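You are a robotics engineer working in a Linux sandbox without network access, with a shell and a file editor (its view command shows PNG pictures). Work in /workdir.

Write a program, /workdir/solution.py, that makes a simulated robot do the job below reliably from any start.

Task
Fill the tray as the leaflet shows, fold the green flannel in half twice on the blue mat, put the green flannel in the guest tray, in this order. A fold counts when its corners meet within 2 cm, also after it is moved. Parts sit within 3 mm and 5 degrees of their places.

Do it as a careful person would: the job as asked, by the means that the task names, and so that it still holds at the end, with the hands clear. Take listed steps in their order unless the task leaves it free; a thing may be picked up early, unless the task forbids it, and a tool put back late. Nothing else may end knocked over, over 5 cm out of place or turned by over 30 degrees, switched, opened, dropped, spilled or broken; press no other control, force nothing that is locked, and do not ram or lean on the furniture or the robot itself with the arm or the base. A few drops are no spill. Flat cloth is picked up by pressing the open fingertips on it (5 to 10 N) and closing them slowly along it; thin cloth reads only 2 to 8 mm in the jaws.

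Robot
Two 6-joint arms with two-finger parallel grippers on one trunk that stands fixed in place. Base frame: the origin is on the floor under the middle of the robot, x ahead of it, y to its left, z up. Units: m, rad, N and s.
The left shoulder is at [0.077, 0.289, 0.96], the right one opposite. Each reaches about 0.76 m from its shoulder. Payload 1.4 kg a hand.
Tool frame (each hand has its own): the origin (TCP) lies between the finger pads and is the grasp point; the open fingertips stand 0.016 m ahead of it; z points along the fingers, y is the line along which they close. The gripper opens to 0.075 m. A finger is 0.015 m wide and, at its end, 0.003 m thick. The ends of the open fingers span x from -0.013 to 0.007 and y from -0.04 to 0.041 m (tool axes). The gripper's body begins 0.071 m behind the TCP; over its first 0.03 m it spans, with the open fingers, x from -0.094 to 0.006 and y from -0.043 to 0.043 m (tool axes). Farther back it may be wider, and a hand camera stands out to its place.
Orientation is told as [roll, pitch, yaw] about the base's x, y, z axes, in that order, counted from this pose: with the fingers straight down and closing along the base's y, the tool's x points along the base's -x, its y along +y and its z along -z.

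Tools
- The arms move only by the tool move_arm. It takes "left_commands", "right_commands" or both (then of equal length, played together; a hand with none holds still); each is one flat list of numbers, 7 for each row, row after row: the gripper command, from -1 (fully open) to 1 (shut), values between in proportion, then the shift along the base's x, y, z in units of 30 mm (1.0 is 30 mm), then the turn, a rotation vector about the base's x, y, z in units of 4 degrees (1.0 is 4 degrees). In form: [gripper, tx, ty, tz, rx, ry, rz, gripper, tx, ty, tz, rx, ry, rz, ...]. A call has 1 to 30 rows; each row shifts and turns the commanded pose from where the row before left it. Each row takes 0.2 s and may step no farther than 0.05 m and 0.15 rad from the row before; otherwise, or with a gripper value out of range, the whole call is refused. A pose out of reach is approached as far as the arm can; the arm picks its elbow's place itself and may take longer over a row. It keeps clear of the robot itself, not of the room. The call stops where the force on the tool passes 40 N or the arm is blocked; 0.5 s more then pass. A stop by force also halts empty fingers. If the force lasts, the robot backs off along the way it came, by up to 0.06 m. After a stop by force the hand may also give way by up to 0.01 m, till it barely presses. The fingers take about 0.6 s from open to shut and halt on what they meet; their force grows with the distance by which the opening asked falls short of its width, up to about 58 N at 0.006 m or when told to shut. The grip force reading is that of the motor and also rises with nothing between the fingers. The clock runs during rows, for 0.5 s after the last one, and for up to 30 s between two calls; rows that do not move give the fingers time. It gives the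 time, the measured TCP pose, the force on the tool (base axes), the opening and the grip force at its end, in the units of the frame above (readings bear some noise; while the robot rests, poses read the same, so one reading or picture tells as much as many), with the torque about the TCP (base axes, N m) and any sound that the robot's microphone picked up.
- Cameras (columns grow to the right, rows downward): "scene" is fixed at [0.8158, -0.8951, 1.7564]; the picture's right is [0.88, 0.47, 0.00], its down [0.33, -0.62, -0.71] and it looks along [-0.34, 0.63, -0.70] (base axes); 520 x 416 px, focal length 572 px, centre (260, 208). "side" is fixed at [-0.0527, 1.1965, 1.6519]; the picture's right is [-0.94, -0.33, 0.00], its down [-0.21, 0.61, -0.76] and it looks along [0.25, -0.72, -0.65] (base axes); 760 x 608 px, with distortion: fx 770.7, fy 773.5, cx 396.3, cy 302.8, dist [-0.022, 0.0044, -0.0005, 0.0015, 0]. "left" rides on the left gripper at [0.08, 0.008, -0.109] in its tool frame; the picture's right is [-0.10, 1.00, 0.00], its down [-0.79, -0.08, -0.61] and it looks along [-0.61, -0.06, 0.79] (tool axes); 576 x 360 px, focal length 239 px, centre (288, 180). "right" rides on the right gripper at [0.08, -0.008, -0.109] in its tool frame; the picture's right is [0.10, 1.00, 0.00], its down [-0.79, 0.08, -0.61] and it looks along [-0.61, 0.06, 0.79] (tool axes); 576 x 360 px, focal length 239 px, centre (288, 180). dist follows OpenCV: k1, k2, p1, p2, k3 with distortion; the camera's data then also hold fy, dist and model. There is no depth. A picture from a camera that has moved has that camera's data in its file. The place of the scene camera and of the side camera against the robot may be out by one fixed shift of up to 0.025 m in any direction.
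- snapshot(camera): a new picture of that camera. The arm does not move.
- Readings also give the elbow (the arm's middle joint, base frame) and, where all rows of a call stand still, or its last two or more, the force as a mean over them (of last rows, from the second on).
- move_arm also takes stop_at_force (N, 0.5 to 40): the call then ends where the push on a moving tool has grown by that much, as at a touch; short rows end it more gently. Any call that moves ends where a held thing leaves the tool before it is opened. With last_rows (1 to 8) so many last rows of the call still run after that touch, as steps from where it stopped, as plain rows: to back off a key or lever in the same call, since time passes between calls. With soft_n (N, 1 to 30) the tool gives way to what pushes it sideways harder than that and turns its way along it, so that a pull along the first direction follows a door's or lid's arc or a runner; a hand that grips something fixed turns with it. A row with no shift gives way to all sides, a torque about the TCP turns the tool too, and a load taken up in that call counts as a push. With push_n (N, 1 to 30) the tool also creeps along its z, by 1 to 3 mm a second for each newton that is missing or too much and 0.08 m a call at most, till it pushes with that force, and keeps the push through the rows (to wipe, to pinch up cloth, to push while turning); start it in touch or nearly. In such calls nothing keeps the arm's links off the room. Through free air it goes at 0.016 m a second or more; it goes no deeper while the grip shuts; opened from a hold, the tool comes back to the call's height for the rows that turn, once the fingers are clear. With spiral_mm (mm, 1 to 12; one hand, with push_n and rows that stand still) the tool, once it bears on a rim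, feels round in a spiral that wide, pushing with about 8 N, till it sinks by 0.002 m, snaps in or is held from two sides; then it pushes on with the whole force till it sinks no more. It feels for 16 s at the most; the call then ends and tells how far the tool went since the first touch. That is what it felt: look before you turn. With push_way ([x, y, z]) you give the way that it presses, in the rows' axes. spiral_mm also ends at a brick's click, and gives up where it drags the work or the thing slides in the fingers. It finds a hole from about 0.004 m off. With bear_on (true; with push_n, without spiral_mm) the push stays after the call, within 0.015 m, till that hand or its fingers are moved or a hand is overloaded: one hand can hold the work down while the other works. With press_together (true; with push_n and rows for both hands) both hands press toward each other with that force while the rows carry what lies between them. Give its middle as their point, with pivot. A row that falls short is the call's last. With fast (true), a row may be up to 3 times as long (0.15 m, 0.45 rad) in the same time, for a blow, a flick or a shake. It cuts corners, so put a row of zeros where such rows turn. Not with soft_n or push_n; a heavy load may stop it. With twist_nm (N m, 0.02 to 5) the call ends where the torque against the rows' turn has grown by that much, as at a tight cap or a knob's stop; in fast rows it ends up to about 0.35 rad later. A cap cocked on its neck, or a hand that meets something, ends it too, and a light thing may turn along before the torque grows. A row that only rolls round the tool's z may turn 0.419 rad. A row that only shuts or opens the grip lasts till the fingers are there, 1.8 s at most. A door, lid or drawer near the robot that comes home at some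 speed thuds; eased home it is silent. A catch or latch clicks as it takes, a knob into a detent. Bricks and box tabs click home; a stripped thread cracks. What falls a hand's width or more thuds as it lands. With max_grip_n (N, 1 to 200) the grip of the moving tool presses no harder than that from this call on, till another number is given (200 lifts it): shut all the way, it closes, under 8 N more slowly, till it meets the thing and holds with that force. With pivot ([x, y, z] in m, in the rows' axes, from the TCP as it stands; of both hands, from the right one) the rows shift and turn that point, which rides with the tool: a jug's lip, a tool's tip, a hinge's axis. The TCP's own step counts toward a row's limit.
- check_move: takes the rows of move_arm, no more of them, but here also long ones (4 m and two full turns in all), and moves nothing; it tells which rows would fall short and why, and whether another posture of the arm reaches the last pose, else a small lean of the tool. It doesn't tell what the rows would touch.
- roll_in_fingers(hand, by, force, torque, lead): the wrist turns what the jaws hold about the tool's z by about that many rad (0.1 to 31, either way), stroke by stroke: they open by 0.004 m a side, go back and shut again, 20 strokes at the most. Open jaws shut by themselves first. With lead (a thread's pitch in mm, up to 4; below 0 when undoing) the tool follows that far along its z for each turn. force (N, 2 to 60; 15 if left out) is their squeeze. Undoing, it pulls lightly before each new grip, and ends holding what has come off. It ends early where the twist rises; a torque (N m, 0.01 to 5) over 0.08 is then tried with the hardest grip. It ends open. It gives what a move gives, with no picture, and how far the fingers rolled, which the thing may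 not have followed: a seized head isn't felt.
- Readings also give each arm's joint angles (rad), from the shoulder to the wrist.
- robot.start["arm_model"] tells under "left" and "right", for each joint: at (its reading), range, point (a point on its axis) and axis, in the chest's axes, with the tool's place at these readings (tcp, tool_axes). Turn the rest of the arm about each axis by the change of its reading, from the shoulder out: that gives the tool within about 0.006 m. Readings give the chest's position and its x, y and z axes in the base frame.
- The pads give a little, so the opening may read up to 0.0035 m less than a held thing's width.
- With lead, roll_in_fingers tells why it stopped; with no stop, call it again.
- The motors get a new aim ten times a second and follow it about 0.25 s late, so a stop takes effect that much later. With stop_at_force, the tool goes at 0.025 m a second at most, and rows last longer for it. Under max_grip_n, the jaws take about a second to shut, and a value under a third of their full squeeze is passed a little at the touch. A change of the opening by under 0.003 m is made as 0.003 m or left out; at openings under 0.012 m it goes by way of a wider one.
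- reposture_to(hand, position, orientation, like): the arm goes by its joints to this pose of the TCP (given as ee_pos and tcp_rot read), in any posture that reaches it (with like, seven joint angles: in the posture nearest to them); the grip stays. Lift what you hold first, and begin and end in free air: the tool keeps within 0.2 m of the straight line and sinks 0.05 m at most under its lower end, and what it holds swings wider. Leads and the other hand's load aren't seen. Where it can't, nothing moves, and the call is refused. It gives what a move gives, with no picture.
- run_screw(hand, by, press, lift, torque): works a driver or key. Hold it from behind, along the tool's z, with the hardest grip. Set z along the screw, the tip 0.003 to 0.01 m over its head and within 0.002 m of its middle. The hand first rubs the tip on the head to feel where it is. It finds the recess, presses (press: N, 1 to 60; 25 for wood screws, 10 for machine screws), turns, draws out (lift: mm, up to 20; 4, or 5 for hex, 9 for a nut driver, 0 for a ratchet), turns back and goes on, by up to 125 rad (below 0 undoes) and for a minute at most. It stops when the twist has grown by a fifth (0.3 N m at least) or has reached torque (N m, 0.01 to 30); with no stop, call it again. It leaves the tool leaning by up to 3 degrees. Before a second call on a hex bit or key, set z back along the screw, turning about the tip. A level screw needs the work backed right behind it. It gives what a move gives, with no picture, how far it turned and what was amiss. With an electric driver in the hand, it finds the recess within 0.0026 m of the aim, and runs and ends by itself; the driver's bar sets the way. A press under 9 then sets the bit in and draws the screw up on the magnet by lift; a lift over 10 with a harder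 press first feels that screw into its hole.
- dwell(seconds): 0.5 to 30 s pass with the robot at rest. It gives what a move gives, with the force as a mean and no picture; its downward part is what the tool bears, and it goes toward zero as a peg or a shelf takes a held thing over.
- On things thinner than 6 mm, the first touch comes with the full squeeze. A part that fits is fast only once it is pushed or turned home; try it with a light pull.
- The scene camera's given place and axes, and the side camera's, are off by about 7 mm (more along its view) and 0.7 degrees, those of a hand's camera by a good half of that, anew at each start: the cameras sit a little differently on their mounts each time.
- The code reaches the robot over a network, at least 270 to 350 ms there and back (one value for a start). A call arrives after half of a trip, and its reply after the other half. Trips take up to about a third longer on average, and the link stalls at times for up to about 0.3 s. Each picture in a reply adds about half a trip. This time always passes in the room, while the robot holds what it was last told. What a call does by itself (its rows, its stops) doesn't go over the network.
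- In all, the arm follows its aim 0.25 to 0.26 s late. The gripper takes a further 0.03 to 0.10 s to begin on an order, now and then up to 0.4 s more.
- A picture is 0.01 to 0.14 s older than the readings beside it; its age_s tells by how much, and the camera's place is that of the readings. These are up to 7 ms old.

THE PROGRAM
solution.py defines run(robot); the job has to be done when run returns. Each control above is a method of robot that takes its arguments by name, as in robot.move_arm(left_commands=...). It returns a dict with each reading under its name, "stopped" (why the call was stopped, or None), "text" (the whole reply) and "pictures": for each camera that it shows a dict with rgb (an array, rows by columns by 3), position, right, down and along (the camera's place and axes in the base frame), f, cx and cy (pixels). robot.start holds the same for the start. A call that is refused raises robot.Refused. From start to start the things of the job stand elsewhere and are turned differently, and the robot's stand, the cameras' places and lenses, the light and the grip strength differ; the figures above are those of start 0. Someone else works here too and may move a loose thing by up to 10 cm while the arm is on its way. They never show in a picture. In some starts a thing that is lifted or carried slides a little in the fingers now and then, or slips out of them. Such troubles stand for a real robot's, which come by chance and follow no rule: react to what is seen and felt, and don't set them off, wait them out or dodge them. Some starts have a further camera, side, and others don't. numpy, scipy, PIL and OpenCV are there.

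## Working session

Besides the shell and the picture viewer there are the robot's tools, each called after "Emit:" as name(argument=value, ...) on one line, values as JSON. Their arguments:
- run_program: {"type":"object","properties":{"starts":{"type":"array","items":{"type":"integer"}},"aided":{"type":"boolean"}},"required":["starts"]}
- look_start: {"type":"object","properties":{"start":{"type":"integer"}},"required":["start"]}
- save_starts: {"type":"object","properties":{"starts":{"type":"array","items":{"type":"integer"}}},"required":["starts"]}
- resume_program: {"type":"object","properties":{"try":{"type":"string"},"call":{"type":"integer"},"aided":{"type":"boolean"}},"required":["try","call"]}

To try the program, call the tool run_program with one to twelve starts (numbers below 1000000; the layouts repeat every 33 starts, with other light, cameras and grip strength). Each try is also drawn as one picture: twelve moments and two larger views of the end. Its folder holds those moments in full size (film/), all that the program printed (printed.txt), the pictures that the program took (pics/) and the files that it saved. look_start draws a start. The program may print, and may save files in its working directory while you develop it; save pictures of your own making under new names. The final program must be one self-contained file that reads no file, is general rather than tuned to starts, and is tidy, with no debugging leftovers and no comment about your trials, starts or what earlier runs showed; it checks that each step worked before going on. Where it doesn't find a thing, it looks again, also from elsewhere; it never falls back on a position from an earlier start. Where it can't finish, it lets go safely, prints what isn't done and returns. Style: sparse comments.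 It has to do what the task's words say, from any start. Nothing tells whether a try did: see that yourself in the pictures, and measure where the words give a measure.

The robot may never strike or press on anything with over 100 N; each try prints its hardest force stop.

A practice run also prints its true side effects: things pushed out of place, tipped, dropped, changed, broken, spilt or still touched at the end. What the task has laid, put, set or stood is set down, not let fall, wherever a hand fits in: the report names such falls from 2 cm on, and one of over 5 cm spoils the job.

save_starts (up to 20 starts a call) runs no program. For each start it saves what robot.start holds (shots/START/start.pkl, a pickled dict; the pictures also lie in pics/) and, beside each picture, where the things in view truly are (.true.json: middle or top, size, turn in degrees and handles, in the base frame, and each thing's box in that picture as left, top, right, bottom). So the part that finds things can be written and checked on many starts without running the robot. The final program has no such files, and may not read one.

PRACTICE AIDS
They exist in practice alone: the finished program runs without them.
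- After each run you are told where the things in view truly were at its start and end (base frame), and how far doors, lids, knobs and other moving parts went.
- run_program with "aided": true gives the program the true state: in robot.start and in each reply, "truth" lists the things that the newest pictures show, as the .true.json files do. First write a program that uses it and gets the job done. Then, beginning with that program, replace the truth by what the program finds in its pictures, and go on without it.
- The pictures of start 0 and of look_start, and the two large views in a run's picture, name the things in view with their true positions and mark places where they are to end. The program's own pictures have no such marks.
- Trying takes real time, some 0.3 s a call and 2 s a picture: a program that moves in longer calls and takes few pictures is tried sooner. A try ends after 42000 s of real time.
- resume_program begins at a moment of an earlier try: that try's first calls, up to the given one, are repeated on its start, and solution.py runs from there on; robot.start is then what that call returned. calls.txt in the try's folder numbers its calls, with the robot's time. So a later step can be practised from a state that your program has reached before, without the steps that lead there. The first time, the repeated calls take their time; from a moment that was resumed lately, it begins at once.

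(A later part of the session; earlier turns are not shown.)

```bash
cd /workdir && cat src/kin.py src/cam.py src/world.py src/rig.py
```

```text
"""Fill the guest tray, then flatten the flannel, fold it twice and lay it in the tray."""
import contextlib
import copy
import functools
import itertools

import cv2
import numpy as np
from scipy import ndimage
from scipy.spatial import ConvexHull
from scipy.spatial.transform import Rotation as Rot

TABLE = 0.74
UP = np.array([0.0, 0.0, 1.0])


class Trouble(Exception):
    pass


# ---------------------------------------------------------------- geometry

def rx(a):
    c, s = np.cos(a), np.sin(a)
    return np.array([[1, 0, 0], [0, c, -s], [0, s, c]])


def ry(a):
    c, s = np.cos(a), np.sin(a)
    return np.array([[c, 0, s], [0, 1, 0], [-s, 0, c]])


def rz(a):
    c, s = np.cos(a), np.sin(a)
    return np.array([[c, -s, 0], [s, c, 0], [0, 0, 1]])


def turn(vec):
    return cv2.Rodrigues(np.array(vec, float))[0]


def turn_vec(R):
    return Rot.from_matrix(R).as_rotvec()


def wrap(a, period=2 * np.pi):
    return (a + period / 2) % period - period / 2


def norm(v):
    return np.linalg.norm(v, axis=-1)


def unit(v):
    return v / (norm(v)[..., None] + 1e-12)


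def cross(a, b):
    return a[..., [1, 2, 0]] * b[..., [2, 0, 1]] - a[..., [2, 0, 1]] * b[..., [1, 2, 0]]


def bearing(v):
    return np.arctan2(v[1], v[0])


def at(xy, z):
    return np.array([xy[0], xy[1], z])


def compose(a, b):
    return a[0] + a[1] @ b[0], a[1] @ b[1]


def invert(a):
    return -a[1].T @ a[0], a[1].T


def carry(pose, points):
    return np.asarray(points) @ pose[1].T + pose[0]


def nudged(pose, twist):
    return pose[0] + twist[:3], turn(twist[3:6]) @ pose[1]


def shifted(pose, shift):
    return pose[0] + shift, pose[1]


def gap(a, b):
    return np.r_[a[0] - b[0], turn_vec(a[1] @ b[1].T)]


def between(a, b, share):
    return nudged(a, gap(b, a) * share)


def flat_pose(xy_yaw, z=TABLE):
    return at(xy_yaw, z), rz(xy_yaw[2])


# ---------------------------------------------------------------- arms

DOWN = np.diag([-1.0, 1.0, -1.0])
SIDE = {'left': 1.0, 'right': -1.0}
Q_LOW = np.array([-2.583, -1.536, 0.035, -1.536, 0.035, -2.059])
Q_HIGH = np.array([3.019, 2.059, 3.054, 1.536, 3.107, 2.059])
UPPER, FORE, FORE_BEND, WRIST = 0.264, np.hypot(0.245, 0.06), np.arctan2(0.06, 0.245), 0.074
TCP_FROM_WRIST = np.array([0.044, 0.0, 0.1663])
LINK_MASS = np.array([1.5, 1.0, 0.47, 0.4, 0.6])
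JOINT_STIFFNESS = np.array([130.0, 78.0, 135.0, 24.0, 50.0, 20.0])
JAW = 0.075
TIP = 0.016


def tool_rot(heading, lean, spin=0.0):
    """Fingers down, leaning forward along the heading, then spun about their own line."""
    return rz(heading) @ ry(-lean) @ rz(spin) @ DOWN


def tip_of(pose):
    return pose[0] + TIP * pose[1][:, 2]


def tip_pose(tip, R):
    return np.asarray(tip, float) - TIP * R[:, 2], R


def arm_base(hand):
    return np.array([0.06, 0.3 * SIDE[hand], 0.96])


def chain(hand, q):
    s = -SIDE[hand]
    R1 = rz(s * q[0])
    shoulder = arm_base(hand) + 0.02 * R1[:, 0]
    elbow = shoulder + UPPER * (R1 @ ry(q[1]))[:, 2]
    wrist = elbow + FORE * (R1 @ ry(q[1] + q[2] - FORE_BEND))[:, 2]
    R4 = R1 @ ry(q[1] + q[2] + q[3] - np.pi)
    centre = wrist - WRIST * R4[:, 2]
    R5 = R4 @ rx(-s * (q[4] - np.pi / 2))
    R = R5 @ rz(-s * q[5]) @ DOWN
    points = np.array([arm_base(hand), shoulder, elbow, wrist, centre, centre])
    axes = np.array([s * UP, R1[:, 1], R1[:, 1], R1[:, 1], -s * R4[:, 0], -s * R5[:, 2]])
    return (centre + R @ TCP_FROM_WRIST, R), points, axes


def fk(hand, q):
    return chain(hand, q)[0]


def ik(hand, pose):
    p, R = pose
    s = -SIDE[hand]
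    c = p - R @ TCP_FROM_WRIST - arm_base(hand)
    yaw = bearing(c)
    M = rz(-yaw) @ R @ DOWN
    side = -np.arcsin(min(1.0, max(-1.0, M[1, 2])))
    pitch = np.arctan2(M[0, 2], M[2, 2])
    spin = np.arctan2(M[1, 0], M[1, 1])
    r = np.hypot(c[0], c[1]) - 0.02 + WRIST * np.sin(pitch)
    z = c[2] + WRIST * np.cos(pitch)
    bend = (r * r + z * z - UPPER ** 2 - FORE ** 2) / (2 * UPPER * FORE)
    if abs(bend) > 1:
        return None
    bend = np.arccos(bend)
    lift = np.arctan2(r, z) - np.arctan2(FORE * np.sin(bend), UPPER + FORE * np.cos(bend))
    elbow = bend + FORE_BEND
    return np.array([s * yaw, lift, elbow, wrap(pitch + np.pi - lift - elbow), np.pi / 2 - s * side, -s * spin])


def slack(q):
    """How far the joints are from their ends and from the stretched elbow."""
    if q is None:
        return -1.0
    return min((q - Q_LOW).min(), (Q_HIGH - q).min(), (q[2] - FORE_BEND - 0.2) / 2)


def gravity_torques(tool, points, axes):
    R = tool[1]
    centres = np.vstack([(points[1:4] + points[2:5]) / 2, points[4] + 0.02 * R[:, 2], points[4] + R @ [0.01, 0, 0.08]])
    arms = centres[None] - points[:, None]
    torques = 9.8 * LINK_MASS * (arms[..., 0] * axes[:, None, 1] - arms[..., 1] * axes[:, None, 0])
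    return np.triu(torques, -1).sum(1)


# An arm's errors: joint zeros, sag per N m, play, then the twists of its foot and of its tool.
FLAW_MEAN = np.r_[np.radians([0, 0, 0, 0, 0, 0, 0, 0.04, 0.04, 0.38, 1.2, 0, -0.11, 0, 0, 0, -0.06, 0]),
                  0.008, 0, 0, np.radians([0, -1.0, 0]), np.zeros(6)]
FLAW_SPREAD = np.r_[np.radians([0.7, 0.5, 0.5, 2.5, 2.5, 2.5, 0.01, 0.04, 0.06, 0.15, 0.5, 0.01, 0.06, 0.04, 0.05, 0.05, 0.05, 0.06]),
                    0.012, 0.008, 0.004, np.radians([0.4, 0.7, 0.7]), np.full(3, 0.0012), np.radians([0.3, 0.3, 0.3])]
MOST_STRAIN = 0.165


def jacobian(tool, points, axes):
    return np.hstack([cross(axes, tool[0] - points), axes]).T


def strain(hand, flaws, q):
    """The joint turns that stand for the foot's twist, and their derivative by it."""
    tool, points, axes = chain(hand, q)
    foot = np.eye(6)
    foot[:3, 3:] = cross(np.eye(3), tool[0] - points[0]).T
    by_foot = np.linalg.solve(jacobian(tool, points, axes), foot)
    turns = by_foot @ flaws[18:24]
    k = np.abs(turns).argmax()
    if abs(turns[k]) <= MOST_STRAIN:
        return turns, by_foot
    share = MOST_STRAIN / abs(turns[k])
    return share * turns, share * (by_foot - np.outer(turns, by_foot[k]) / turns[k])


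def flawed(hand, flaws, read, q, sense):
    """The tool's true pose for a read one, and its derivative by the flaws."""
    links = chain(hand, q)
    load = gravity_torques(*links)
    slipped = q + flaws[:6] + flaws[6:12] * load + flaws[12:18] * sense
    turns, by_foot = strain(hand, flaws, slipped)
    true = chain(hand, slipped + turns)
    p, R = compose(compose(true[0], compose(invert(links[0]), read)), (flaws[24:27], turn(flaws[27:30])))
    joints = jacobian(*links)
    return (p, R), np.hstack([joints, joints * load, joints * sense, jacobian(*true) @ by_foot, np.kron(np.eye(2), R)])


def joints_for(hand, flaws, pose):
    """The joint readings that put the tool truly there, or None."""
    q = true = ik(hand, compose(pose, invert((flaws[24:27], turn(flaws[27:30])))))
    if q is None:
        return None
    for _ in range(3):
        q = true - strain(hand, flaws, q)[0]
    return q - flaws[:6] - flaws[6:12] * gravity_torques(*chain(hand, q))


# A finger's slices in the tool's frame: z, x of its far edge, thickness.
FINGER = np.array([[0.016, -0.007, 0.0035], [-0.011, -0.030, 0.008], [-0.025, -0.044, 0.014],
                   [-0.040, -0.066, 0.020], [-0.048, -0.095, 0.023], [-0.071, -0.095, 0.025]])
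FINGER_NEAR = 0.006


def finger_corners(opening, side):
    return np.array([[[x, side * (opening / 2 + y), z] for x in (far, FINGER_NEAR) for y in (0, thick)] for z, far, thick in FINGER])


# ---------------------------------------------------------------- pictures

def sample(image, uv):
    flat = np.clip(uv, -9e3, 9e3).astype(np.float32).reshape(-1, 2)
    grid = np.resize(flat, (len(flat) // 1024 + 1, 1024, 2))
    out = cv2.remap(image, grid, None, cv2.INTER_LINEAR, borderMode=cv2.BORDER_REPLICATE)
    return out.reshape(-1, *image.shape[2:])[:len(flat)].reshape(uv.shape[:-1] + image.shape[2:])


def slopes(image, blur):
    soft = cv2.GaussianBlur(image, (0, 0), blur)
    return np.dstack([cv2.Sobel(soft, -1, 1, 0), cv2.Sobel(soft, -1, 0, 1)]) / 8


def across(image, uv, normals, reach):
    """Profiles of an image across edge points, in quarter pixels, and their offsets."""
    offsets = np.arange(-reach - 1.5, reach + 1.51, 0.25)
    along = normals[:, ::-1] * [1, -1]
    line = uv[:, None] + offsets[:, None] * normals[:, None]
    return sum(sample(image, line + k * along[:, None]) for k in (-1, 0, 1)) / 3, offsets


def rises(profiles):
    return 4 * ndimage.gaussian_filter1d(profiles, 2.5, axis=1, order=1)


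def peaks(strength, offsets):
    """Where along each profile the strength peaks, and how high; 0 if it does so at an end."""
    strength, offsets = strength[:, 5:-5], offsets[5:-5]
    best = strength.argmax(1)
    i = np.clip(best, 1, len(offsets) - 2)
    a, b, c = (strength[np.arange(len(i)), i + k] for k in (-1, 0, 1))
    return offsets[i] + 0.125 * np.clip((a - c) / np.minimum(a - 2 * b + c, -1e-9), -1, 1), b * (best == i)


class View:
    def __init__(self, picture):
        self.rgb = np.ascontiguousarray(picture['rgb'], np.uint8)
        self.focal = np.array([picture['f'], picture.get('fy', picture['f'])], float)
        self.centre = np.array([picture['cx'], picture['cy']], float) - 0.5
        if np.any(picture.get('dist', 0)):
            K = np.vstack([np.c_[np.diag(self.focal), self.centre], UP])
            self.rgb = cv2.undistort(self.rgb, K, np.array(picture['dist'], float))
        axes = np.array([picture['right'], picture['down'], picture['along']]).T
        self.given = self.pose = np.array(picture['position'], float), Rot.from_matrix(axes).as_matrix()
        self.colour = self.rgb.astype(np.float32) + 4
        self.light = self.colour[..., 0] + self.colour[..., 1]
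        self.blue = (self.colour[..., 2] - self.colour[..., 0]) / (1.5 * np.percentile(self.colour[::4, ::4], 75))
        self.free = np.ones(self.rgb.shape[:2], np.uint8)
        self.hues, self.maps = None, {}

    def lens(self):
        """A copy without the pixels."""
        bare = copy.copy(self)
        bare.rgb = bare.colour = bare.light = bare.blue = bare.free = bare.hues = bare.maps = None
        return bare

    def local(self, points, pose=None):
        p, R = pose or self.pose
        return (np.asarray(points) - p) @ R

    def project(self, points, pose=None):
        c = self.local(points, pose)
        return c[..., :2] / np.maximum(c[..., 2:], 1e-3) * self.focal + self.centre

    def rays(self, uv):
        xy = (np.asarray(uv, float) - self.centre) / self.focal
        return np.concatenate([xy, np.ones_like(xy[..., :1])], -1) @ self.pose[1].T

    def on_plane(self, uv, z):
        d = self.rays(uv)
        return self.pose[0] + d * ((z - self.pose[0][2]) / np.minimum(d[..., 2:], -1e-6))

    def sees(self, uv, border=3):
        h, w = self.free.shape
        u, v = np.moveaxis(np.round(np.clip(uv, -9e3, 9e3)).astype(int), -1, 0)
        inside = (u >= border) & (u < w - border) & (v >= border) & (v < h - border)
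        return inside & (self.free[np.clip(v, 0, h - 1), np.clip(u, 0, w - 1)] > 0)

    def normals(self, points, tangents, pose=None):
        t = unit(self.project(points + 1e-4 * tangents, pose) - self.project(points, pose))
        return t[:, ::-1] * [-1, 1]

    def pull(self, points, normals, pose=None):
        """How far points move along their picture normals per metre that they move in the room."""
        c = self.local(points, pose)
        n = normals * self.focal / c[:, 2:]
        return np.c_[n, -(n * c[:, :2]).sum(1) / c[:, 2]] @ (pose or self.pose)[1].T

    def hull(self, points, pose=None, grow=0):
        mask = np.zeros_like(self.free)
        corners = cv2.convexHull(np.round(np.clip(self.project(points, pose), -3e3, 3e3) * 8).astype(np.int32))
        cv2.fillConvexPoly(mask, corners, 1, shift=3)
        if grow:
            cv2.polylines(mask, [corners], True, 1, 2 * grow, shift=3)
        return mask > 0

    def mask_gripper(self, mount, opening):
        for side in (-1, 1):
            slices = finger_corners(opening, side)
            for pair in zip(slices, slices[1:]):
                self.free[self.hull(np.vstack(pair), mount, 2)] = 0
        body = list(itertools.product((-0.095, 0.008), (-0.046, 0.046), (-0.058, -0.1)))
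        self.free[self.hull(body, mount, 2)] = 0


# Edges of the open fingers as their camera sees them, in mm in the tool's frame.
FINGER_EDGES = np.array([
    [5.1, -39.8, 15.8, 5.1, -44.5, -10.8], [5.3, -44.2, -10.9, 5.6, -59.4, -47.8], [-6.5, -37.2, 15.4, 2.3, -37.5, 16.2],
    [-44.7, -38.8, -27.8, -4.9, -36.7, 16.7], [5.5, 38.6, 15.9, -3.7, 38.1, 14.7], [-5.2, 37.6, 15.8, -52.6, 40.5, -37.2],
    [5.1, 45.7, -11.1, 5.0, 41.0, 15.7], [5.5, 62.8, -53.2, 5.3, 45.4, -11.2], [5.2, -38.4, 15.1, 7.1, -40.3, 14.1],
    [5.8, 41.1, 15.3, 4.3, 38.4, 15.7], [11.9, -56.3, -55.6, 3.6, -61.8, -67.6], [7.7, 61.3, -60.0, 7.5, 61.1, -53.9]]) / 1000


def fit_mount(views, mount):
    """The camera's true pose in the tool's frame, from the outline of the open fingers."""
    view, image = views[0], np.mean([v.light for v in views], 0)
    spans = [(e[:3], e[3:], np.linspace(0.15, 0.85, max(3, int(norm(e[3:] - e[:3]) / 0.003)))) for e in FINGER_EDGES]
    points = np.vstack([a + shares[:, None] * (b - a) for a, b, shares in spans])
    normals = view.normals(points, np.vstack([np.tile(unit(b - a), (len(shares), 1)) for a, b, shares in spans]), mount)
    shifts = np.array(list(itertools.product(np.arange(-0.011, 0.0111, 0.001), repeat=3)))
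    slope = sample(slopes(np.sqrt(image), 2), view.project(points[::2] - shifts[:, None], mount))
    twist = np.r_[shifts[np.clip((slope * normals[::2]).sum(-1), -0.15, 0.35).sum(1).argmax()], 0, 0, 0]
    prior = np.diag(0.2 / np.repeat([0.004, 0.004], 3) ** 2)
    for reach in (4, 4, 3, 3, 2, 2, 2):
        pose = nudged(mount, twist)
        profiles, offsets = across(image, view.project(points, pose), normals, reach)
        miss, strength = peaks(rises(profiles), offsets)
        weight = (strength > 10) / (1 + (miss / (0.2 * reach)) ** 2)
        pull = view.pull(points, normals, pose)
        J = -np.c_[pull, cross(points - pose[0], pull)]
        twist = twist + np.linalg.solve(J.T * weight @ J + prior, J.T @ (weight * miss) - prior @ twist)
    return nudged(mount, twist)


# ---------------------------------------------------------------- tray and mat

TRAY_HALF, TRAY_HIGH = np.array([0.165, 0.108]), 0.028
BAY, BAY_HALF, BAY_FLOOR = np.array([-0.057, 0.0]), 0.1, 0.008
HOLES = [((0.139, 0.078), 0.016), ((0.139, 0.026), 0.016), ((0.139, -0.026), 0.016), ((0.139, -0.078), 0.013)]
POT_SEAT, DISH_SEAT = (0.081, -0.056), (0.081, 0.048)
POT_FLOOR, DISH_FLOOR, HOLE_FLOOR, TUBE_FLOOR = 0.0147, 0.0205, 0.008, 0.012
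MAT_HALF = np.array([0.21, 0.28])
MAT_HUES = np.array([0.158, -0.174])
RIM, FOOT, HOLE, HEM = range(4)


def circle(centre, radius, count):
    a = np.arange(count) * 2 * np.pi / count
    normals = np.c_[np.cos(a), np.sin(a)]
    return np.array(centre) + radius * normals, normals
< truncated lines 396-711 >
...ight of table or tray at these places."""
    local = (xy - tray[:2]) @ rz(tray[2])[:2, :2]
    return TABLE + np.where(np.all(np.abs(local - BAY) < BAY_HALF, -1), BAY_FLOOR, TRAY_HIGH) * np.all(np.abs(local) < TRAY_HALF, -1)


def leaflet_distance(points, tray):
    x, y, z = np.moveaxis((points - at(tray, TABLE)) @ rz(tray[2]), -1, 0)
    foot = np.interp(y, (-0.25, -0.2), (0.32, 0.24))
    return np.maximum(np.maximum(0.83 * (foot - x) + 0.56 * z, y - 0.23), z - 0.27)


def laundry_distance(points, mat):
    x, y, z = np.moveaxis((points - at(mat, TABLE)) @ rz(mat[2]), -1, 0)
    return np.maximum(z - 0.06, np.minimum(0.28 - y, np.maximum(0.2 - x, -y)))


# ---------------------------------------------------------------- the robot

PARKED = {hand: (np.array([0.24, 0.56 * SIDE[hand], 0.99]), tool_rot(0.9 * SIDE[hand], 0.2)) for hand in SIDE}


def spline(waypoints, lengths, pace):
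    """Rows along a chain of legs, gentle at both ends; a leg is a function of its share."""
    ends = np.cumsum(lengths)
    total = max(ends[-1], 1e-6)
    count = max(2, int(np.ceil(total / pace + min(2.0, total / pace * 2))))
    speed = np.minimum(np.minimum(np.arange(count) + 0.5, np.arange(count)[::-1] + 0.3) / 2, 1)
    out = []
    for s in np.cumsum(speed) / speed.sum() * total:
        k = min(np.searchsorted(ends, s), len(ends) - 1)
        out.append(waypoints[k](1 - (ends[k] - s) / max(lengths[k], 1e-9)))
    return out


def stride(a, b):
    d = gap(a, b)
    return max(norm(d[:3]), 0.3 * norm(d[3:]))


class Arm:
    def __init__(self, hand, reading):
        self.hand = hand
        self.flaws = FLAW_MEAN
        self.sense, self.drift = np.zeros(6), np.zeros(6)
        self.q = None
        self.hear(reading)
        self.aim, self.unsure = self.read, True
        self.load = np.zeros((0, 4))
        self.grip = 1 - 2 * min(self.opening / JAW, 1)
        self.given_mount = compose(invert(self.read), View(reading['pictures'][hand]).given)
        self.mount, self.mounts_read = self.given_mount, 1

    def hear(self, reading):
        get = lambda name: np.array(reading[f'{self.hand}_{name}'], float)
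        q = np.delete(get('joint angles'), 2)
        if self.q is not None:
            self.sense = np.clip(self.sense + (q - self.q) / 0.003 * (np.abs(q - self.q) > 0.0025), -1, 1)
        self.q = q
        self.read = get('ee_pos'), Rot.from_euler('xyz', get('tcp_rot')).as_matrix() @ DOWN
        self.opening, self.force = float(get('opening')), get('contact_force')

    @property
    def pose(self):
        return nudged(flawed(self.hand, self.flaws, self.read, self.q, self.sense)[0], self.drift)

    def pose_at(self, q):
        return flawed(self.hand, self.flaws, fk(self.hand, q), q, np.zeros(6))[0]

    def joints_for(self, pose):
        return joints_for(self.hand, self.flaws, pose)

    def reaches(self, pose, margin=0.03):
        return slack(self.joints_for(pose)) > margin

    def command_for(self, pose):
        if not self.reaches(pose, -0.02):
            pose = self.leaning(pose, most=0.2, margin=-0.02)
        if pose is None:
            raise Trouble(f'the {self.hand} arm does not reach there')
        return fk(self.hand, self.joints_for(pose))

    def aimed_joints(self):
        q = ik(self.hand, self.aim)
        return self.q if q is None else q

    def aimed(self):
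        return self.pose_at(self.aimed_joints())

    def give(self, pose):
        """How far the fingertips yield upward per newton."""
        tool, points, axes = chain(self.hand, self.joints_for(pose))
        return (cross(axes, tip_of(tool) - points)[:, 2] ** 2 / JOINT_STIFFNESS).sum()

    def leaning(self, pose, toward=None, most=1.8, margin=0.04, least=0.0):
        """The pose, leant outward about its fingertips as far as it takes to reach it; None if that does not help."""
        way = rz(facing(self.hand, pose[0]) if toward is None else toward)
        for lean in np.arange(least, most, 0.025):
            leant = tip_pose(tip_of(pose), way @ ry(-lean) @ way.T @ pose[1])
            if self.reaches(leant, margin):
                return leant
        return None


class Rig:
    def __init__(self, robot):
        self.robot = robot
        self.arms = {hand: Arm(hand, robot.start) for hand in SIDE}
        self.cameras = [name for name in ('scene', 'side') if name in robot.start['pictures']]
        self.world = None
        self.things = []
        self.lowest, self.heap = TABLE, 0.0
        self.casts = {}
        self.stopped = None

    def call(self, control, **arguments):
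        reply = getattr(self.robot, control)(**arguments)
        for arm in self.arms.values():
            arm.hear(reply)
        self.stopped = reply['stopped']
        return reply

    def send(self, commands, grips=None, rest=0, **options):
        """Play commanded poses, hand by hand; true if the call was not stopped."""
        count = max(len(poses) for poses in commands.values()) + rest
        rows = {}
        for hand, poses in commands.items():
            arm = self.arms[hand]
            poses = [arm.aim] + list(poses)
            poses += poses[-1:] * (count + 1 - len(poses))
            grip = np.broadcast_to((grips or {}).get(hand, arm.grip), count)
            rows[hand] = np.c_[grip, [gap(b, a) for a, b in zip(poses, poses[1:])]]
            arm.aim, arm.grip = poses[-1], float(grip[-1])
        parts = np.max([np.maximum(norm(r[:, 1:4]) / 0.049, norm(r[:, 4:]) / 0.147) for r in rows.values()], 0).astype(int) + 1
        count = parts.sum()
        for hand, r in rows.items():
            rows[hand] = np.repeat(np.c_[r[:, 0], r[:, 1:] / parts[:, None] / np.repeat([0.03, np.radians(4)], 3)], parts, 0)
        for k in range(0, count, 30):
            reply = self.call('move_arm', **{f'{hand}_commands': r[k:k + 30].ravel().tolist() for hand, r in rows.items()}, **options)
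            lost = self.stopped or 'out of reach' in reply['text']
            if lost or 'push_n' in options:
                for hand in rows:
                    self.arms[hand].aim, self.arms[hand].unsure = self.arms[hand].read, not self.stopped
            if lost:
                return False
        return True

    def follow(self, paths, pace=0.04, grips=None, rest=0, **options):
        """Move the hands together along straight legs through true poses."""
        chains = {hand: [self.arms[hand].aimed()] + list(poses) for hand, poses in paths.items()}
        legs = range(max(map(len, chains.values())) - 1)
        lengths = [max(stride(c[k], c[k + 1]) for c in chains.values()) for k in legs]
        rows = spline([lambda s, k=k: {hand: between(c[k], c[k + 1], s) for hand, c in chains.items()} for k in legs], lengths, pace)
        return self.send({hand: [self.arms[hand].command_for(row[hand]) for row in rows] for hand in paths}, grips, rest, **options)

    def line(self, arm, *poses, pace=0.03, opening=None, **options):
        grips = None if opening is None else {arm.hand: 1 - 2 * opening / JAW}
        return self.follow({arm.hand: poses}, pace, grips, **options)

    def swing(self, arm, joints, pace=0.04, opening=None, **options):
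        """Move through joint postures."""
        if arm.unsure:
            self.anchor(arm)
        arm.drift = np.zeros(6)
        qs = [arm.aimed_joints()] + list(joints)
        dense = [a + (b - a) * s for a, b in zip(qs, qs[1:]) for s in np.linspace(0, 1, 8, endpoint=False)] + qs[-1:]
        poses = [fk(arm.hand, q) for q in dense]
        legs = [lambda s, a=a, b=b: fk(arm.hand, a + (b - a) * s) for a, b in zip(dense, dense[1:])]
        rows = spline(legs, [stride(a, b) for a, b in zip(poses, poses[1:])], pace)
        return self.send({arm.hand: rows}, None if opening is None else {arm.hand: 1 - 2 * opening / JAW}, **options)

    def anchor(self, arm):
        """Make the commanded pose a known one."""
        p, R = arm.aim = arm.read
        arm.unsure = False
        try:
            self.call('reposture_to', hand=arm.hand, position=p.tolist(), orientation=Rot.from_matrix(R @ DOWN).as_euler('xyz').tolist())
        except self.robot.Refused:
            pass

    def clearance(self, arm, qs, opening=None, floor=None, ignore=(), load=True):
        """The least room that arm, hand and load have in these postures."""
        shape = hand_balls(arm.hand, round(max(arm.opening, 0) if opening is None else opening, 3))
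        shape = np.vstack([shape, arm.load]) if load else shape
        hand = np.vstack([moved_balls(arm.pose_at(q), shape) for q in qs])
        links = np.vstack([link_balls(arm.hand, q) for q in qs])
        balls = np.vstack([hand, links])
        points, tray = balls[:, :3], self.world.tray
        rooms = [tray_distance(points, tray), leaflet_distance(points, tray), laundry_distance(points, self.world.mat)]
        rooms += [thing.distance(points) for thing in self.things if thing not in ignore and thing.base is not arm]
        other = next(a for a in self.arms.values() if a is not arm)
        other_links = link_balls(other.hand, other.q)
        rooms += [norm(points - b[:3]) - b[3] - 0.02 for b in np.vstack([moved_balls(other.pose, BULKY_HAND), other_links])]
        rooms.append(points[:, 2] - (self.lowest if floor is None else floor))
        if self.heap:
            rooms.append(box_distance(points, flat_pose(self.world.mat), np.r_[MAT_HALF - 0.02, self.heap]))
        apart = norm(links[:, None, :3] - other_links[:, :3]).min() - 0.17
        return min((np.min(rooms, 0) - balls[:, 3]).min(), (robot_distance(hand[:, :3]) - hand[:, 3]).min(), apart)

    def way(self, arm, start, goal, opening=None):
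        """Postures that lead from one to the other with room to spare, or None."""
        wanted = min(0.025, self.clearance(arm, [start], opening), self.clearance(arm, [goal], opening)) - 0.003

        def raised(q, z, inward):
            p, R = arm.pose_at(q)
            p = at(p[:2] + inward * unit(arm_base(arm.hand)[:2] - p[:2]), max(p[2], TABLE + z))
            pose = arm.leaning((p, R), most=1.0)
            return pose and arm.joints_for(pose)

        routes = [[]]
        for inward, z in itertools.product((0, 0.06, -0.06), (0.1, 0.14, 0.18, 0.24, 0.3)):
            a, b = raised(start, z, inward), raised(goal, z, inward)
            routes += [[a], [b], [a, b]]
        for route in routes:
            if any(q is None for q in route):
                continue
            qs = [start] + route + [goal]
            steps = [max(2, int(stride(fk(arm.hand, a), fk(arm.hand, b)) / 0.015)) for a, b in zip(qs, qs[1:])]
            dense = [a + (b - a) * s for a, b, n in zip(qs, qs[1:], steps) for s in np.arange(1, n + 1) / n]
            if all(self.clearance(arm, dense[k::3], opening) > wanted for k in range(min(3, len(dense)))):
                return qs[1:]
        return None

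    def travel(self, arm, pose, opening=None, pace=0.042, **options):
        goal = arm.joints_for(pose)
        if slack(goal) < 0:
            raise Trouble(f'the {arm.hand} arm does not reach there')
        widest = max(arm.opening, opening or 0)
        route = self.way(arm, arm.aimed_joints(), goal, widest)
        if route is None:
            raise Trouble(f'no free way for the {arm.hand} arm')
        return self.swing(arm, route, pace, opening, **options)

    def park(self, arm):
        for _ in range(3):
            with contextlib.suppress(Trouble):
                if self.travel(arm, PARKED[arm.hand]):
                    return
            higher = arm.leaning(shifted(arm.pose, 0.03 * UP), most=0.5, margin=0.0)
            if higher:
                self.line(arm, higher)
        raise Trouble(f'the {arm.hand} arm cannot get back')

    def jaws(self, arm, opening, rows=1, **options):
        grips = np.linspace(arm.grip, 1 - 2 * opening / JAW, rows + 1)[1:]
        return self.send({arm.hand: [arm.aim] * rows}, {arm.hand: grips}, **options)

    def picture(self, camera):
        view = View(self.robot.snapshot(camera=camera)['pictures'][camera])
        view.camera = camera
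        if camera in self.arms:
            arm = self.arms[camera]
            arm.mounts_read += 1
            arm.given_mount = between(arm.given_mount, compose(invert(arm.read), view.given), 1 / arm.mounts_read)
            view.hand, view.opening = camera, arm.opening
            view.state = compose(view.given, invert(arm.given_mount)), arm.q, arm.sense
        return view

    def place_view(self, view):
        arm = self.arms[view.hand]
        view.mount = arm.mount
        view.mask_gripper(arm.mount, view.opening)
        free = view.free.copy()
        view.tray_met = self.world.sight(view, [solid for thing in self.things for solid in thing.solids()])
        view.tool = compose(view.pose, invert(arm.mount))
        self.balance(view)
        view.free = free
        for each in self.arms.values():
            each.flaws = self.world.flaws(each.hand)
        arm.drift = np.zeros(6)
        arm.drift = gap(view.tool, arm.pose)
        return view

    def balance(self, view):
        """Take out the camera's colour cast, as judged by the mat."""
        logs = np.log(cv2.GaussianBlur(view.colour, (0, 0), 0.8))
        hues = logs[..., 1:2] - logs[..., ::2]
        spots = np.array(list(itertools.product(np.linspace(-0.95, 0.95, 40), repeat=2))) * MAT_HALF
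        spots = carry(flat_pose(self.world.mat), np.c_[spots, np.zeros(len(spots))])
        uv = view.project(spots[view.local(spots)[:, 2] > 0.05])
        found = sample(hues, np.vstack([uv[view.sees(uv)], [0, 0]]))[:-1]
        found = found[found[:, 0] - found[:, 1] > 0.2]
        casts = self.casts.setdefault(view.camera, [])
        if len(found) > 150:
            casts.append(np.median(found, 0) - MAT_HUES)
        view.hues = hues - (np.median(casts, 0) if casts else np.zeros(2)).astype(np.float32)

    def look(self, arm):
        return self.place_view(self.picture(arm.hand))

    def inspect(self, arm, target, distance, leans=(0.0, 1.2), swerves=(0, 0.5, -0.5), spin=0.0, opening=JAW):
        """Look at a place from as steeply above as the arm can."""
        for lean, swerve in itertools.product(np.arange(*leans, 0.1), swerves):
            pose = watching(arm.hand, target, distance, lean, spin, swerve)
            q = arm.joints_for(pose)
            if slack(q) > 0.05 and self.clearance(arm, [q], opening) > 0.02:
                self.travel(arm, pose, opening)
                return self.look(arm)
        raise Trouble(f'the {arm.hand} hand finds no place to look from')


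def facing(hand, point):
    return bearing(point[:2] - arm_base(hand)[:2])


def watching(hand, target, distance, lean, spin=0.0, swerve=0.0, off_axis=0.33):
    """The tool pose whose camera sees the target from that far, in the clear part of its picture."""
    R = tool_rot(facing(hand, target) + swerve, lean, spin)
    return target - R @ (np.array([0.08, 0, -0.109]) + distance * np.array([-np.sin(off_axis), 0, np.cos(off_axis)])), R
```

```bash
cd /workdir && cat src/world.py; sed -n 1,50p src/rig.py
```

```text
# ---------------------------------------------------------------- tray and mat

TRAY_HALF, TRAY_HIGH = np.array([0.165, 0.108]), 0.028
BAY, BAY_HALF, BAY_FLOOR = np.array([-0.057, 0.0]), 0.1, 0.008
HOLES = [((0.139, 0.078), 0.016), ((0.139, 0.026), 0.016), ((0.139, -0.026), 0.016), ((0.139, -0.078), 0.013)]
POT_SEAT, DISH_SEAT = (0.081, -0.056), (0.081, 0.048)
POT_FLOOR, DISH_FLOOR, HOLE_FLOOR, TUBE_FLOOR = 0.0147, 0.0205, 0.008, 0.012
MAT_HALF = np.array([0.21, 0.28])
MAT_HUES = np.array([0.158, -0.174])
RIM, FOOT, HOLE, HEM = range(4)


def circle(centre, radius, count):
    a = np.arange(count) * 2 * np.pi / count
    normals = np.c_[np.cos(a), np.sin(a)]
    return np.array(centre) + radius * normals, normals


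def oblong(centre, half, step, cut=0.004):
    points, normals = [], []
    for n in np.array([(1.0, 0.0), (-1.0, 0.0), (0.0, 1.0), (0.0, -1.0)]):
        along = np.abs(n[::-1])
        length = along @ half - cut
        for t in np.linspace(-length, length, int(2 * length / step)):
            points.append(centre + n * half + t * along)
            normals.append(n)
    return np.array(points), np.array(normals)


def table_edges():
    """Rows of: point, the way its wall faces, kind."""
    rows = []

    def add(outline, facing, z, kind):
        points, normals = outline
        rows.append(np.c_[points, np.full(len(points), z), facing * normals, np.tile([0, kind], (len(points), 1))])

    for centre, radius in HOLES:
        add(circle(centre, radius - 0.00015, 24), -1, TRAY_HIGH, HOLE)
    for outline, facing, floor in ((circle(POT_SEAT, 0.0249, 36), -1, POT_FLOOR),
                                   (oblong(DISH_SEAT, np.array([0.028, 0.04]), 0.004), -1, DISH_FLOOR),
                                   (oblong(BAY, np.full(2, BAY_HALF), 0.006, 0.008), -1, BAY_FLOOR),
                                   (oblong((0, 0), TRAY_HALF, 0.007), 1, 0.0)):
        add(outline, facing, TRAY_HIGH, RIM)
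        add(outline, facing, floor, FOOT)
    add(oblong((0, 0), MAT_HALF + 0.0001, 0.011), 1, 0.0003, HEM)
    return np.vstack(rows)


EDGES = table_edges()
EDGE_KIND = EDGES[:, 6].astype(int)
ON_MAT = EDGE_KIND == HEM


def placed_edges(tray, mat, chosen=slice(None)):
    rows, on_mat = EDGES[chosen], ON_MAT[chosen, None]
    points = np.where(on_mat, carry(flat_pose(mat), rows[:, :3]), carry(flat_pose(tray), rows[:, :3]))
    return points, np.where(on_mat, rows[:, 3:6] @ rz(mat[2]).T, rows[:, 3:6] @ rz(tray[2]).T)


def scan_table(view, on_mat, centre, span):
    """Search a picture for the mat or the tray; gives x, y, yaw and how well it matched."""
    step, pad = 0.003, 130
    count = (np.array(span) / step).astype(int)
    xs, ys = (c + step * np.arange(-n - pad, n + pad + 1) for c, n in zip(centre, count))
    z = TABLE + (0 if on_mat else TRAY_HIGH)
    uv = view.project(np.stack(np.broadcast_arrays(xs[:, None], ys[None], z), -1))
    plan = sample(view.blue if on_mat else np.log(view.light), uv)
    slope = slopes(plan, 1.6 if on_mat else 1.0)[..., ::-1] * view.sees(uv, 6)[..., None]
    slope /= np.maximum(norm(slope), 0.035 if on_mat else 0.08)[..., None]
    rows = EDGES[ON_MAT if on_mat else (EDGE_KIND == RIM) | (EDGE_KIND == HOLE)][::2]
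    best = (-np.inf, None)
    for yaw in np.radians(np.arange(-20, 20.1, 2.5)):
        points, facing = rows[:, :3] @ rz(yaw).T, rows[:, 3:6] @ rz(yaw).T
        shown = (facing @ unit(view.pose[0] - at(centre, z)) > 0.15) | (rows[:, 6] >= HOLE)
        score = 0
        for (i, j), n in zip(np.round(points[shown, :2] / step).astype(int) + pad, facing[shown, :2].astype(np.float32)):
            window = slope[i:i + 2 * count[0] + 1, j:j + 2 * count[1] + 1]
            score = score - window[..., 0] * n[0] - window[..., 1] * n[1]
        i, j = np.unravel_index(score.argmax(), score.shape)
        best = max(best, (score[i, j] / shown.sum(), (xs[i + pad], ys[j + pad], yaw)))
    return np.array(best[1]), best[0]


def is_wood(rgb):
    r, g, b = np.moveaxis(rgb, -1, 0)
    return (r > 1.25 * b) & (g > 0.52 * r) & (g < 0.97 * r) & (g > 1.08 * b)


def expected_edges(view, pose, tray, mat):
    points, facing = placed_edges(tray, mat)
    uv = view.project(points, pose)
    shown = ((facing * unit(pose[0] - points)).sum(1) > 0.15) | (EDGE_KIND >= HOLE)
    chosen = np.flatnonzero(shown & view.sees(uv, 4) & (view.local(points, pose)[:, 2] > 0.03))
    normals = view.normals(points[chosen], cross(UP, facing[chosen]), pose)
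    outward = ((view.project(points + 1e-4 * facing, pose) - uv)[chosen] * normals).sum(1) > 0
    return chosen, uv[chosen], normals * np.where(outward == (EDGE_KIND[chosen] == FOOT), 1, -1)[:, None]


def find_edges(view, chosen, uv, normals, reach):
    hem = ON_MAT[chosen]
    light, offsets = across(view.light, uv, normals, reach)
    blue = across(view.blue, uv, normals, reach)[0]
    miss, strength = peaks(rises(np.where(hem[:, None], 1.5 * blue, light / light.mean(1, keepdims=True))), offsets)
    uv = uv + normals * miss[:, None]
    good = (strength > 0.08) & is_wood(sample(view.colour, uv + normals * np.where(hem, -2.5, 2.0)[:, None]))
    return chosen[good], uv[good], normals[good]


def edge_misfit(view, pose, tray, mat, found):
    """Misses in pixels, and their derivatives by the camera's twist, the tray's and the mat's place."""
    chosen, uv, normals = found
    points = placed_edges(tray, mat, chosen)[0]
    pull = view.pull(points, normals, pose)
    places = [np.c_[pull[:, :2], cross(points - at(place, 0), pull)[:, 2]] * (ON_MAT[chosen, None] == is_mat)
              for place, is_mat in ((tray, False), (mat, True))]
    return ((uv - view.project(points, pose)) * normals).sum(1), np.c_[-pull, -cross(points - pose[0], pull), *places]


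def edge_weights(miss, scale):
    return 1 / (2.5 * scale) ** 2 / (1 + (miss / scale) ** 2) ** 2


def match_edges(view, pose, tray, mat, spread):
    """The likeliest twist of the camera and shifts of tray and mat, and the edges that bear it out."""
    chosen, uv, normals = expected_edges(view, pose, tray, mat)
    if len(chosen) < 25:
        return None
    info = np.linalg.inv(spread)
    J = edge_misfit(view, pose, tray, mat, (chosen, uv, normals))[1]
    doubt = np.sqrt(np.percentile((J @ spread * J).sum(1), 80))
    guesses, reaches = [np.zeros(12)], (4, 3, 2, 2)
    if doubt > 2:
        reaches = (9, 7, 5, 4, 3, 2, 2)
        guesses += likely_guesses(view, pose, tray, mat, spread, chosen, normals, min(doubt / 3, 5))
    best = None
    for x in guesses:
        for reach in reaches:
            seen = expected_edges(view, nudged(pose, x), tray + x[6:9], mat + x[9:])
            if len(seen[0]) < 15:
                break
            found = find_edges(view, *seen, reach)
            for scale in (reach / 2, reach / 3, reach / 4):
                miss, J = edge_misfit(view, nudged(pose, x), tray + x[6:9], mat + x[9:], found)
                weight = edge_weights(miss, scale)
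                x = x + np.linalg.solve(J.T * weight @ J + info, J.T @ (weight * miss) - info @ x)
        else:
            close = np.abs(miss) < 0.6
            merit = close.sum() - 0.2 * len(seen[0]) - x @ info @ x
            if best is None or merit > best[0]:
                best = merit, x, tuple(a[np.abs(miss) < 1.2] for a in found), seen[0], found[0][close]
    return best and best[1:]


def likely_guesses(view, pose, tray, mat, spread, chosen, normals, blur):
    keep = EDGE_KIND[chosen] != FOOT
    chosen, normals = chosen[keep][::2], normals[keep][::2]
    points = placed_edges(tray, mat, chosen)[0]
    slope = np.dstack([slopes(np.log(view.light), blur), slopes(1.5 * view.blue, blur)]) * view.free[..., None]
    rng = np.random.default_rng(0)
    xs = rng.multivariate_normal(np.zeros(12), 1.3 * spread, 4000)
    for narrowing in (0.3, 0.15, None):
        moves = np.where(ON_MAT[chosen, None], xs[:, None, 9:11], xs[:, None, 6:8])
        offsets = points + np.pad(moves, ((0, 0), (0, 0), (0, 1))) - (pose[0] + xs[:, None, :3])
        c = offsets @ (Rot.from_rotvec(xs[:, 3:6]).as_matrix() @ pose[1])
        uv = c[..., :2] / np.maximum(c[..., 2:], 1e-3) * view.focal + view.centre
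        g = sample(slope, uv)
        g = (np.where(ON_MAT[chosen, None], g[..., 2:], g[..., :2]) * normals).sum(-1)
        order = np.argsort(-(np.clip(g * blur, -0.05, 0.12) * view.sees(uv)).sum(1))
        if narrowing:
            xs = np.repeat(xs[order[:60]], 40, 0) + narrowing * rng.multivariate_normal(np.zeros(12), spread, 2400)
    picked = []
    for k in order[:400]:
        if len(picked) < 5 and all(norm(uv[k] - uv[j]).mean() > 5 for j in picked):
            picked.append(k)
    return list(xs[picked])


def met_enough(match, count, share):
    return len(match[3]) > max(count, share * len(match[2]))


class World:
    """The arms' flaws and the places of mat and tray, fitted to all hand pictures so far."""

    JITTER = np.diag(np.repeat([0.0005, 0.0012], 3) ** 2)
    ASTRAY = np.diag([0.006, 0.006, 0.006, 0.012, 0.012, 0.012, 0.004, 0.004, 0.02, 1e-5, 1e-5, 1e-5]) ** 2
    FLAWS = {'left': slice(0, 30), 'right': slice(30, 60)}

    def __init__(self, tray, mat):
        self.mean = np.r_[FLAW_MEAN, FLAW_MEAN, mat, tray]
        self.x = self.mean.copy()
        places = np.kron(np.ones((2, 2)), np.diag([0.02, 0.02, 0.015]) ** 2) + np.diag([0.005, 0.005, 0.015] * 2) ** 2
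        self.prior = np.zeros((66, 66))
        self.prior[:60, :60], self.prior[60:, 60:] = np.diag(np.tile(FLAW_SPREAD, 2) ** -2), np.linalg.inv(places)
        self.spread = np.linalg.inv(self.prior)
        self.sightings = []

    @property
    def mat(self):
        return self.x[60:63]

    @property
    def tray(self):
        return self.x[-3:]

    def flaws(self, hand):
        return self.x[self.FLAWS[hand]]

    def tray_may_move(self, by, to=None):
        n = len(self.x)
        start = self.tray if to is None else to
        self.mean = np.r_[self.mean, self.mean[-3:] + start - self.tray]
        self.x = np.r_[self.x, start]
        self.prior = np.pad(self.prior, (0, 3))
        self.prior[n - 3:, n - 3:] += np.kron([[1, -1], [-1, 1]], np.diag(np.array([by, by, 4 * by]) ** -2.0))
        self.solve(1)

    def camera(self, view, tray_at):
        """A hand camera's pose as the fit has it, and the derivative of it, tray and mat by the state."""
        tool, by_flaws = flawed(view.hand, self.flaws(view.hand), *view.state)
        pose = compose(tool, view.mount)
        by_flaws[:3] += cross(by_flaws[3:].T, pose[0] - tool[0]).T
        D = np.zeros((12, len(self.x)))
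        D[:6, self.FLAWS[view.hand]] = by_flaws
        D[6:9, tray_at:tray_at + 3] = D[9:, 60:63] = np.eye(3)
        return pose, D

    def sight(self, view, solids):
        """Place a hand's view by the edges in it and learn from it; tells the share of the tray's edges that were met."""
        view.pose, D = self.camera(view, len(self.x) - 3)
        for points in solids:
            if view.local(points)[:, 2].min() > 0.01:
                view.free[view.hull(points, grow=3)] = 0
        known = D @ self.spread @ D.T
        match = match_edges(view, view.pose, self.tray, self.mat, known + np.pad(self.JITTER, (0, 6)))
        if match is None:
            return None
        if met_enough(match, 25, 0.33):
            self.learn(view, match, known + np.pad(self.JITTER, (0, 6)))
        elif len(match[2]) > 100:
            wider = match_edges(view, view.pose, self.tray, self.mat, known + self.ASTRAY)
            if wider and met_enough(wider, 60, 0.45):
                match = wider
                self.tray_may_move(0.004)
                self.learn(view, match, known + self.ASTRAY)
        on_tray, met = ((~ON_MAT[edges]).sum() for edges in match[2:])
        return met / on_tray if on_tray > 60 else None

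    def learn(self, view, match, spread):
        tray_at, x = len(self.x) - 3, match[0]
        self.x = self.x + self.spread @ self.camera(view, tray_at)[1].T @ np.linalg.solve(spread, x)
        own = gap(nudged(view.pose, x), self.camera(view, tray_at)[0])
        self.sightings.append([view.lens(), match[1], tray_at, own])
        self.solve(4 if len(self.sightings) < 15 else 2)
        view.pose = nudged(self.camera(view, tray_at)[0], self.sightings[-1][3])

    def solve(self, rounds):
        steady = np.linalg.inv(self.JITTER)
        for _ in range(rounds):
            H, g, backs = self.prior.copy(), self.prior @ (self.mean - self.x), []
            for view, found, tray_at, own in self.sightings:
                pose, D = self.camera(view, tray_at)
                miss, J = edge_misfit(view, nudged(pose, own), self.x[tray_at:tray_at + 3], self.mat, found)
                weight = edge_weights(miss, 0.5)
                A, b = J.T * weight @ J, J.T @ (weight * miss)
                K = np.linalg.inv(A[:6, :6] + steady)
                alone = K @ (b[:6] - steady @ own)
                H += D.T @ (A - A[:, :6] @ K @ A[:6]) @ D
                g += D.T @ (b - A[:, :6] @ alone)
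                backs.append((alone, K @ A[:6] @ D))
            self.spread = np.linalg.inv(H)
            step = self.spread @ g
            self.x = self.x + step
            for sighting, (alone, follow) in zip(self.sightings, backs):
                sighting[3] = sighting[3] + alone - follow @ step


# ---------------------------------------------------------------- room to move

def box_distance(points, pose, half):
    d = np.abs((points - pose[0]) @ pose[1]) - half
    return norm(np.maximum(d, 0)) + np.minimum(d.max(-1), 0)


@functools.lru_cache(None)
def hand_balls(hand, opening):
    """The hand as balls (x, y, z, radius) in the tool's frame."""
    balls = []
    for z in (0.016, 0.012, 0.007, 0.0, -0.008, -0.016, -0.025, -0.033, -0.04, -0.048, -0.06, -0.07):
        far, thick = (np.interp(-z, -FINGER[:, 0], FINGER[:, k]) for k in (1, 2))
        for x in np.linspace(far, FINGER_NEAR, 2 + int(-far / 0.009)):
            balls += [(x, side * (opening / 2 + y), z, 0.0) for side in (-1, 1) for y in (0, thick)]
    balls += [(x, y, z, 0.008) for x in np.linspace(-0.087, -0.002, 6) for y in np.linspace(-0.04, 0.04, 6) for z in (-0.066, -0.082)]
    balls += [(-0.044, 0, z, 0.035) for z in (-0.11, -0.14, -0.17)]
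    balls += [(x, 0.006 * SIDE[hand], -0.117, 0.01) for x in (0.0, 0.015, 0.03, 0.045, 0.06)]
    return np.array(balls + [(0.085, 0.008 * SIDE[hand], -0.117, 0.024)])


def link_balls(hand, q):
    shoulder, elbow, wrist, centre = chain(hand, q)[1][1:5]
    balls = [np.r_[a + (b - a) * s, 0.04] for a, b in ((shoulder, elbow), (elbow, wrist)) for s in (0.4, 0.6, 0.8, 1.0)]
    return np.array(balls + [np.r_[wrist, 0.05], np.r_[centre, 0.05]])


BULKY_HAND = np.array([[-0.044, 0, -0.12, 0.04], [-0.044, 0, -0.07, 0.068], [-0.02, 0.025, -0.03, 0.035], [-0.02, -0.025, -0.03, 0.035],
                       [0, 0, 0, 0.025], [0.085, 0, -0.117, 0.034], [0.035, 0, -0.117, 0.025]])


def moved_balls(pose, balls):
    return np.c_[carry(pose, balls[:, :3]), balls[:, 3]]


PLATE = (np.array([0.0375, 0.0, 0.87]), np.eye(3)), np.array([0.1175, 0.42, 0.027])


def robot_distance(points):
    d = box_distance(points, *PLATE) - 0.008
    for hand in SIDE:
        d = np.minimum(d, norm(points - arm_base(hand) + [0, 0, 0.02]) - 0.07)
    return d


def tray_distance(points, tray):
    local = (points - at(tray, TABLE)) @ rz(tray[2])
    xy, z = local[..., :2], local[..., 2]
```

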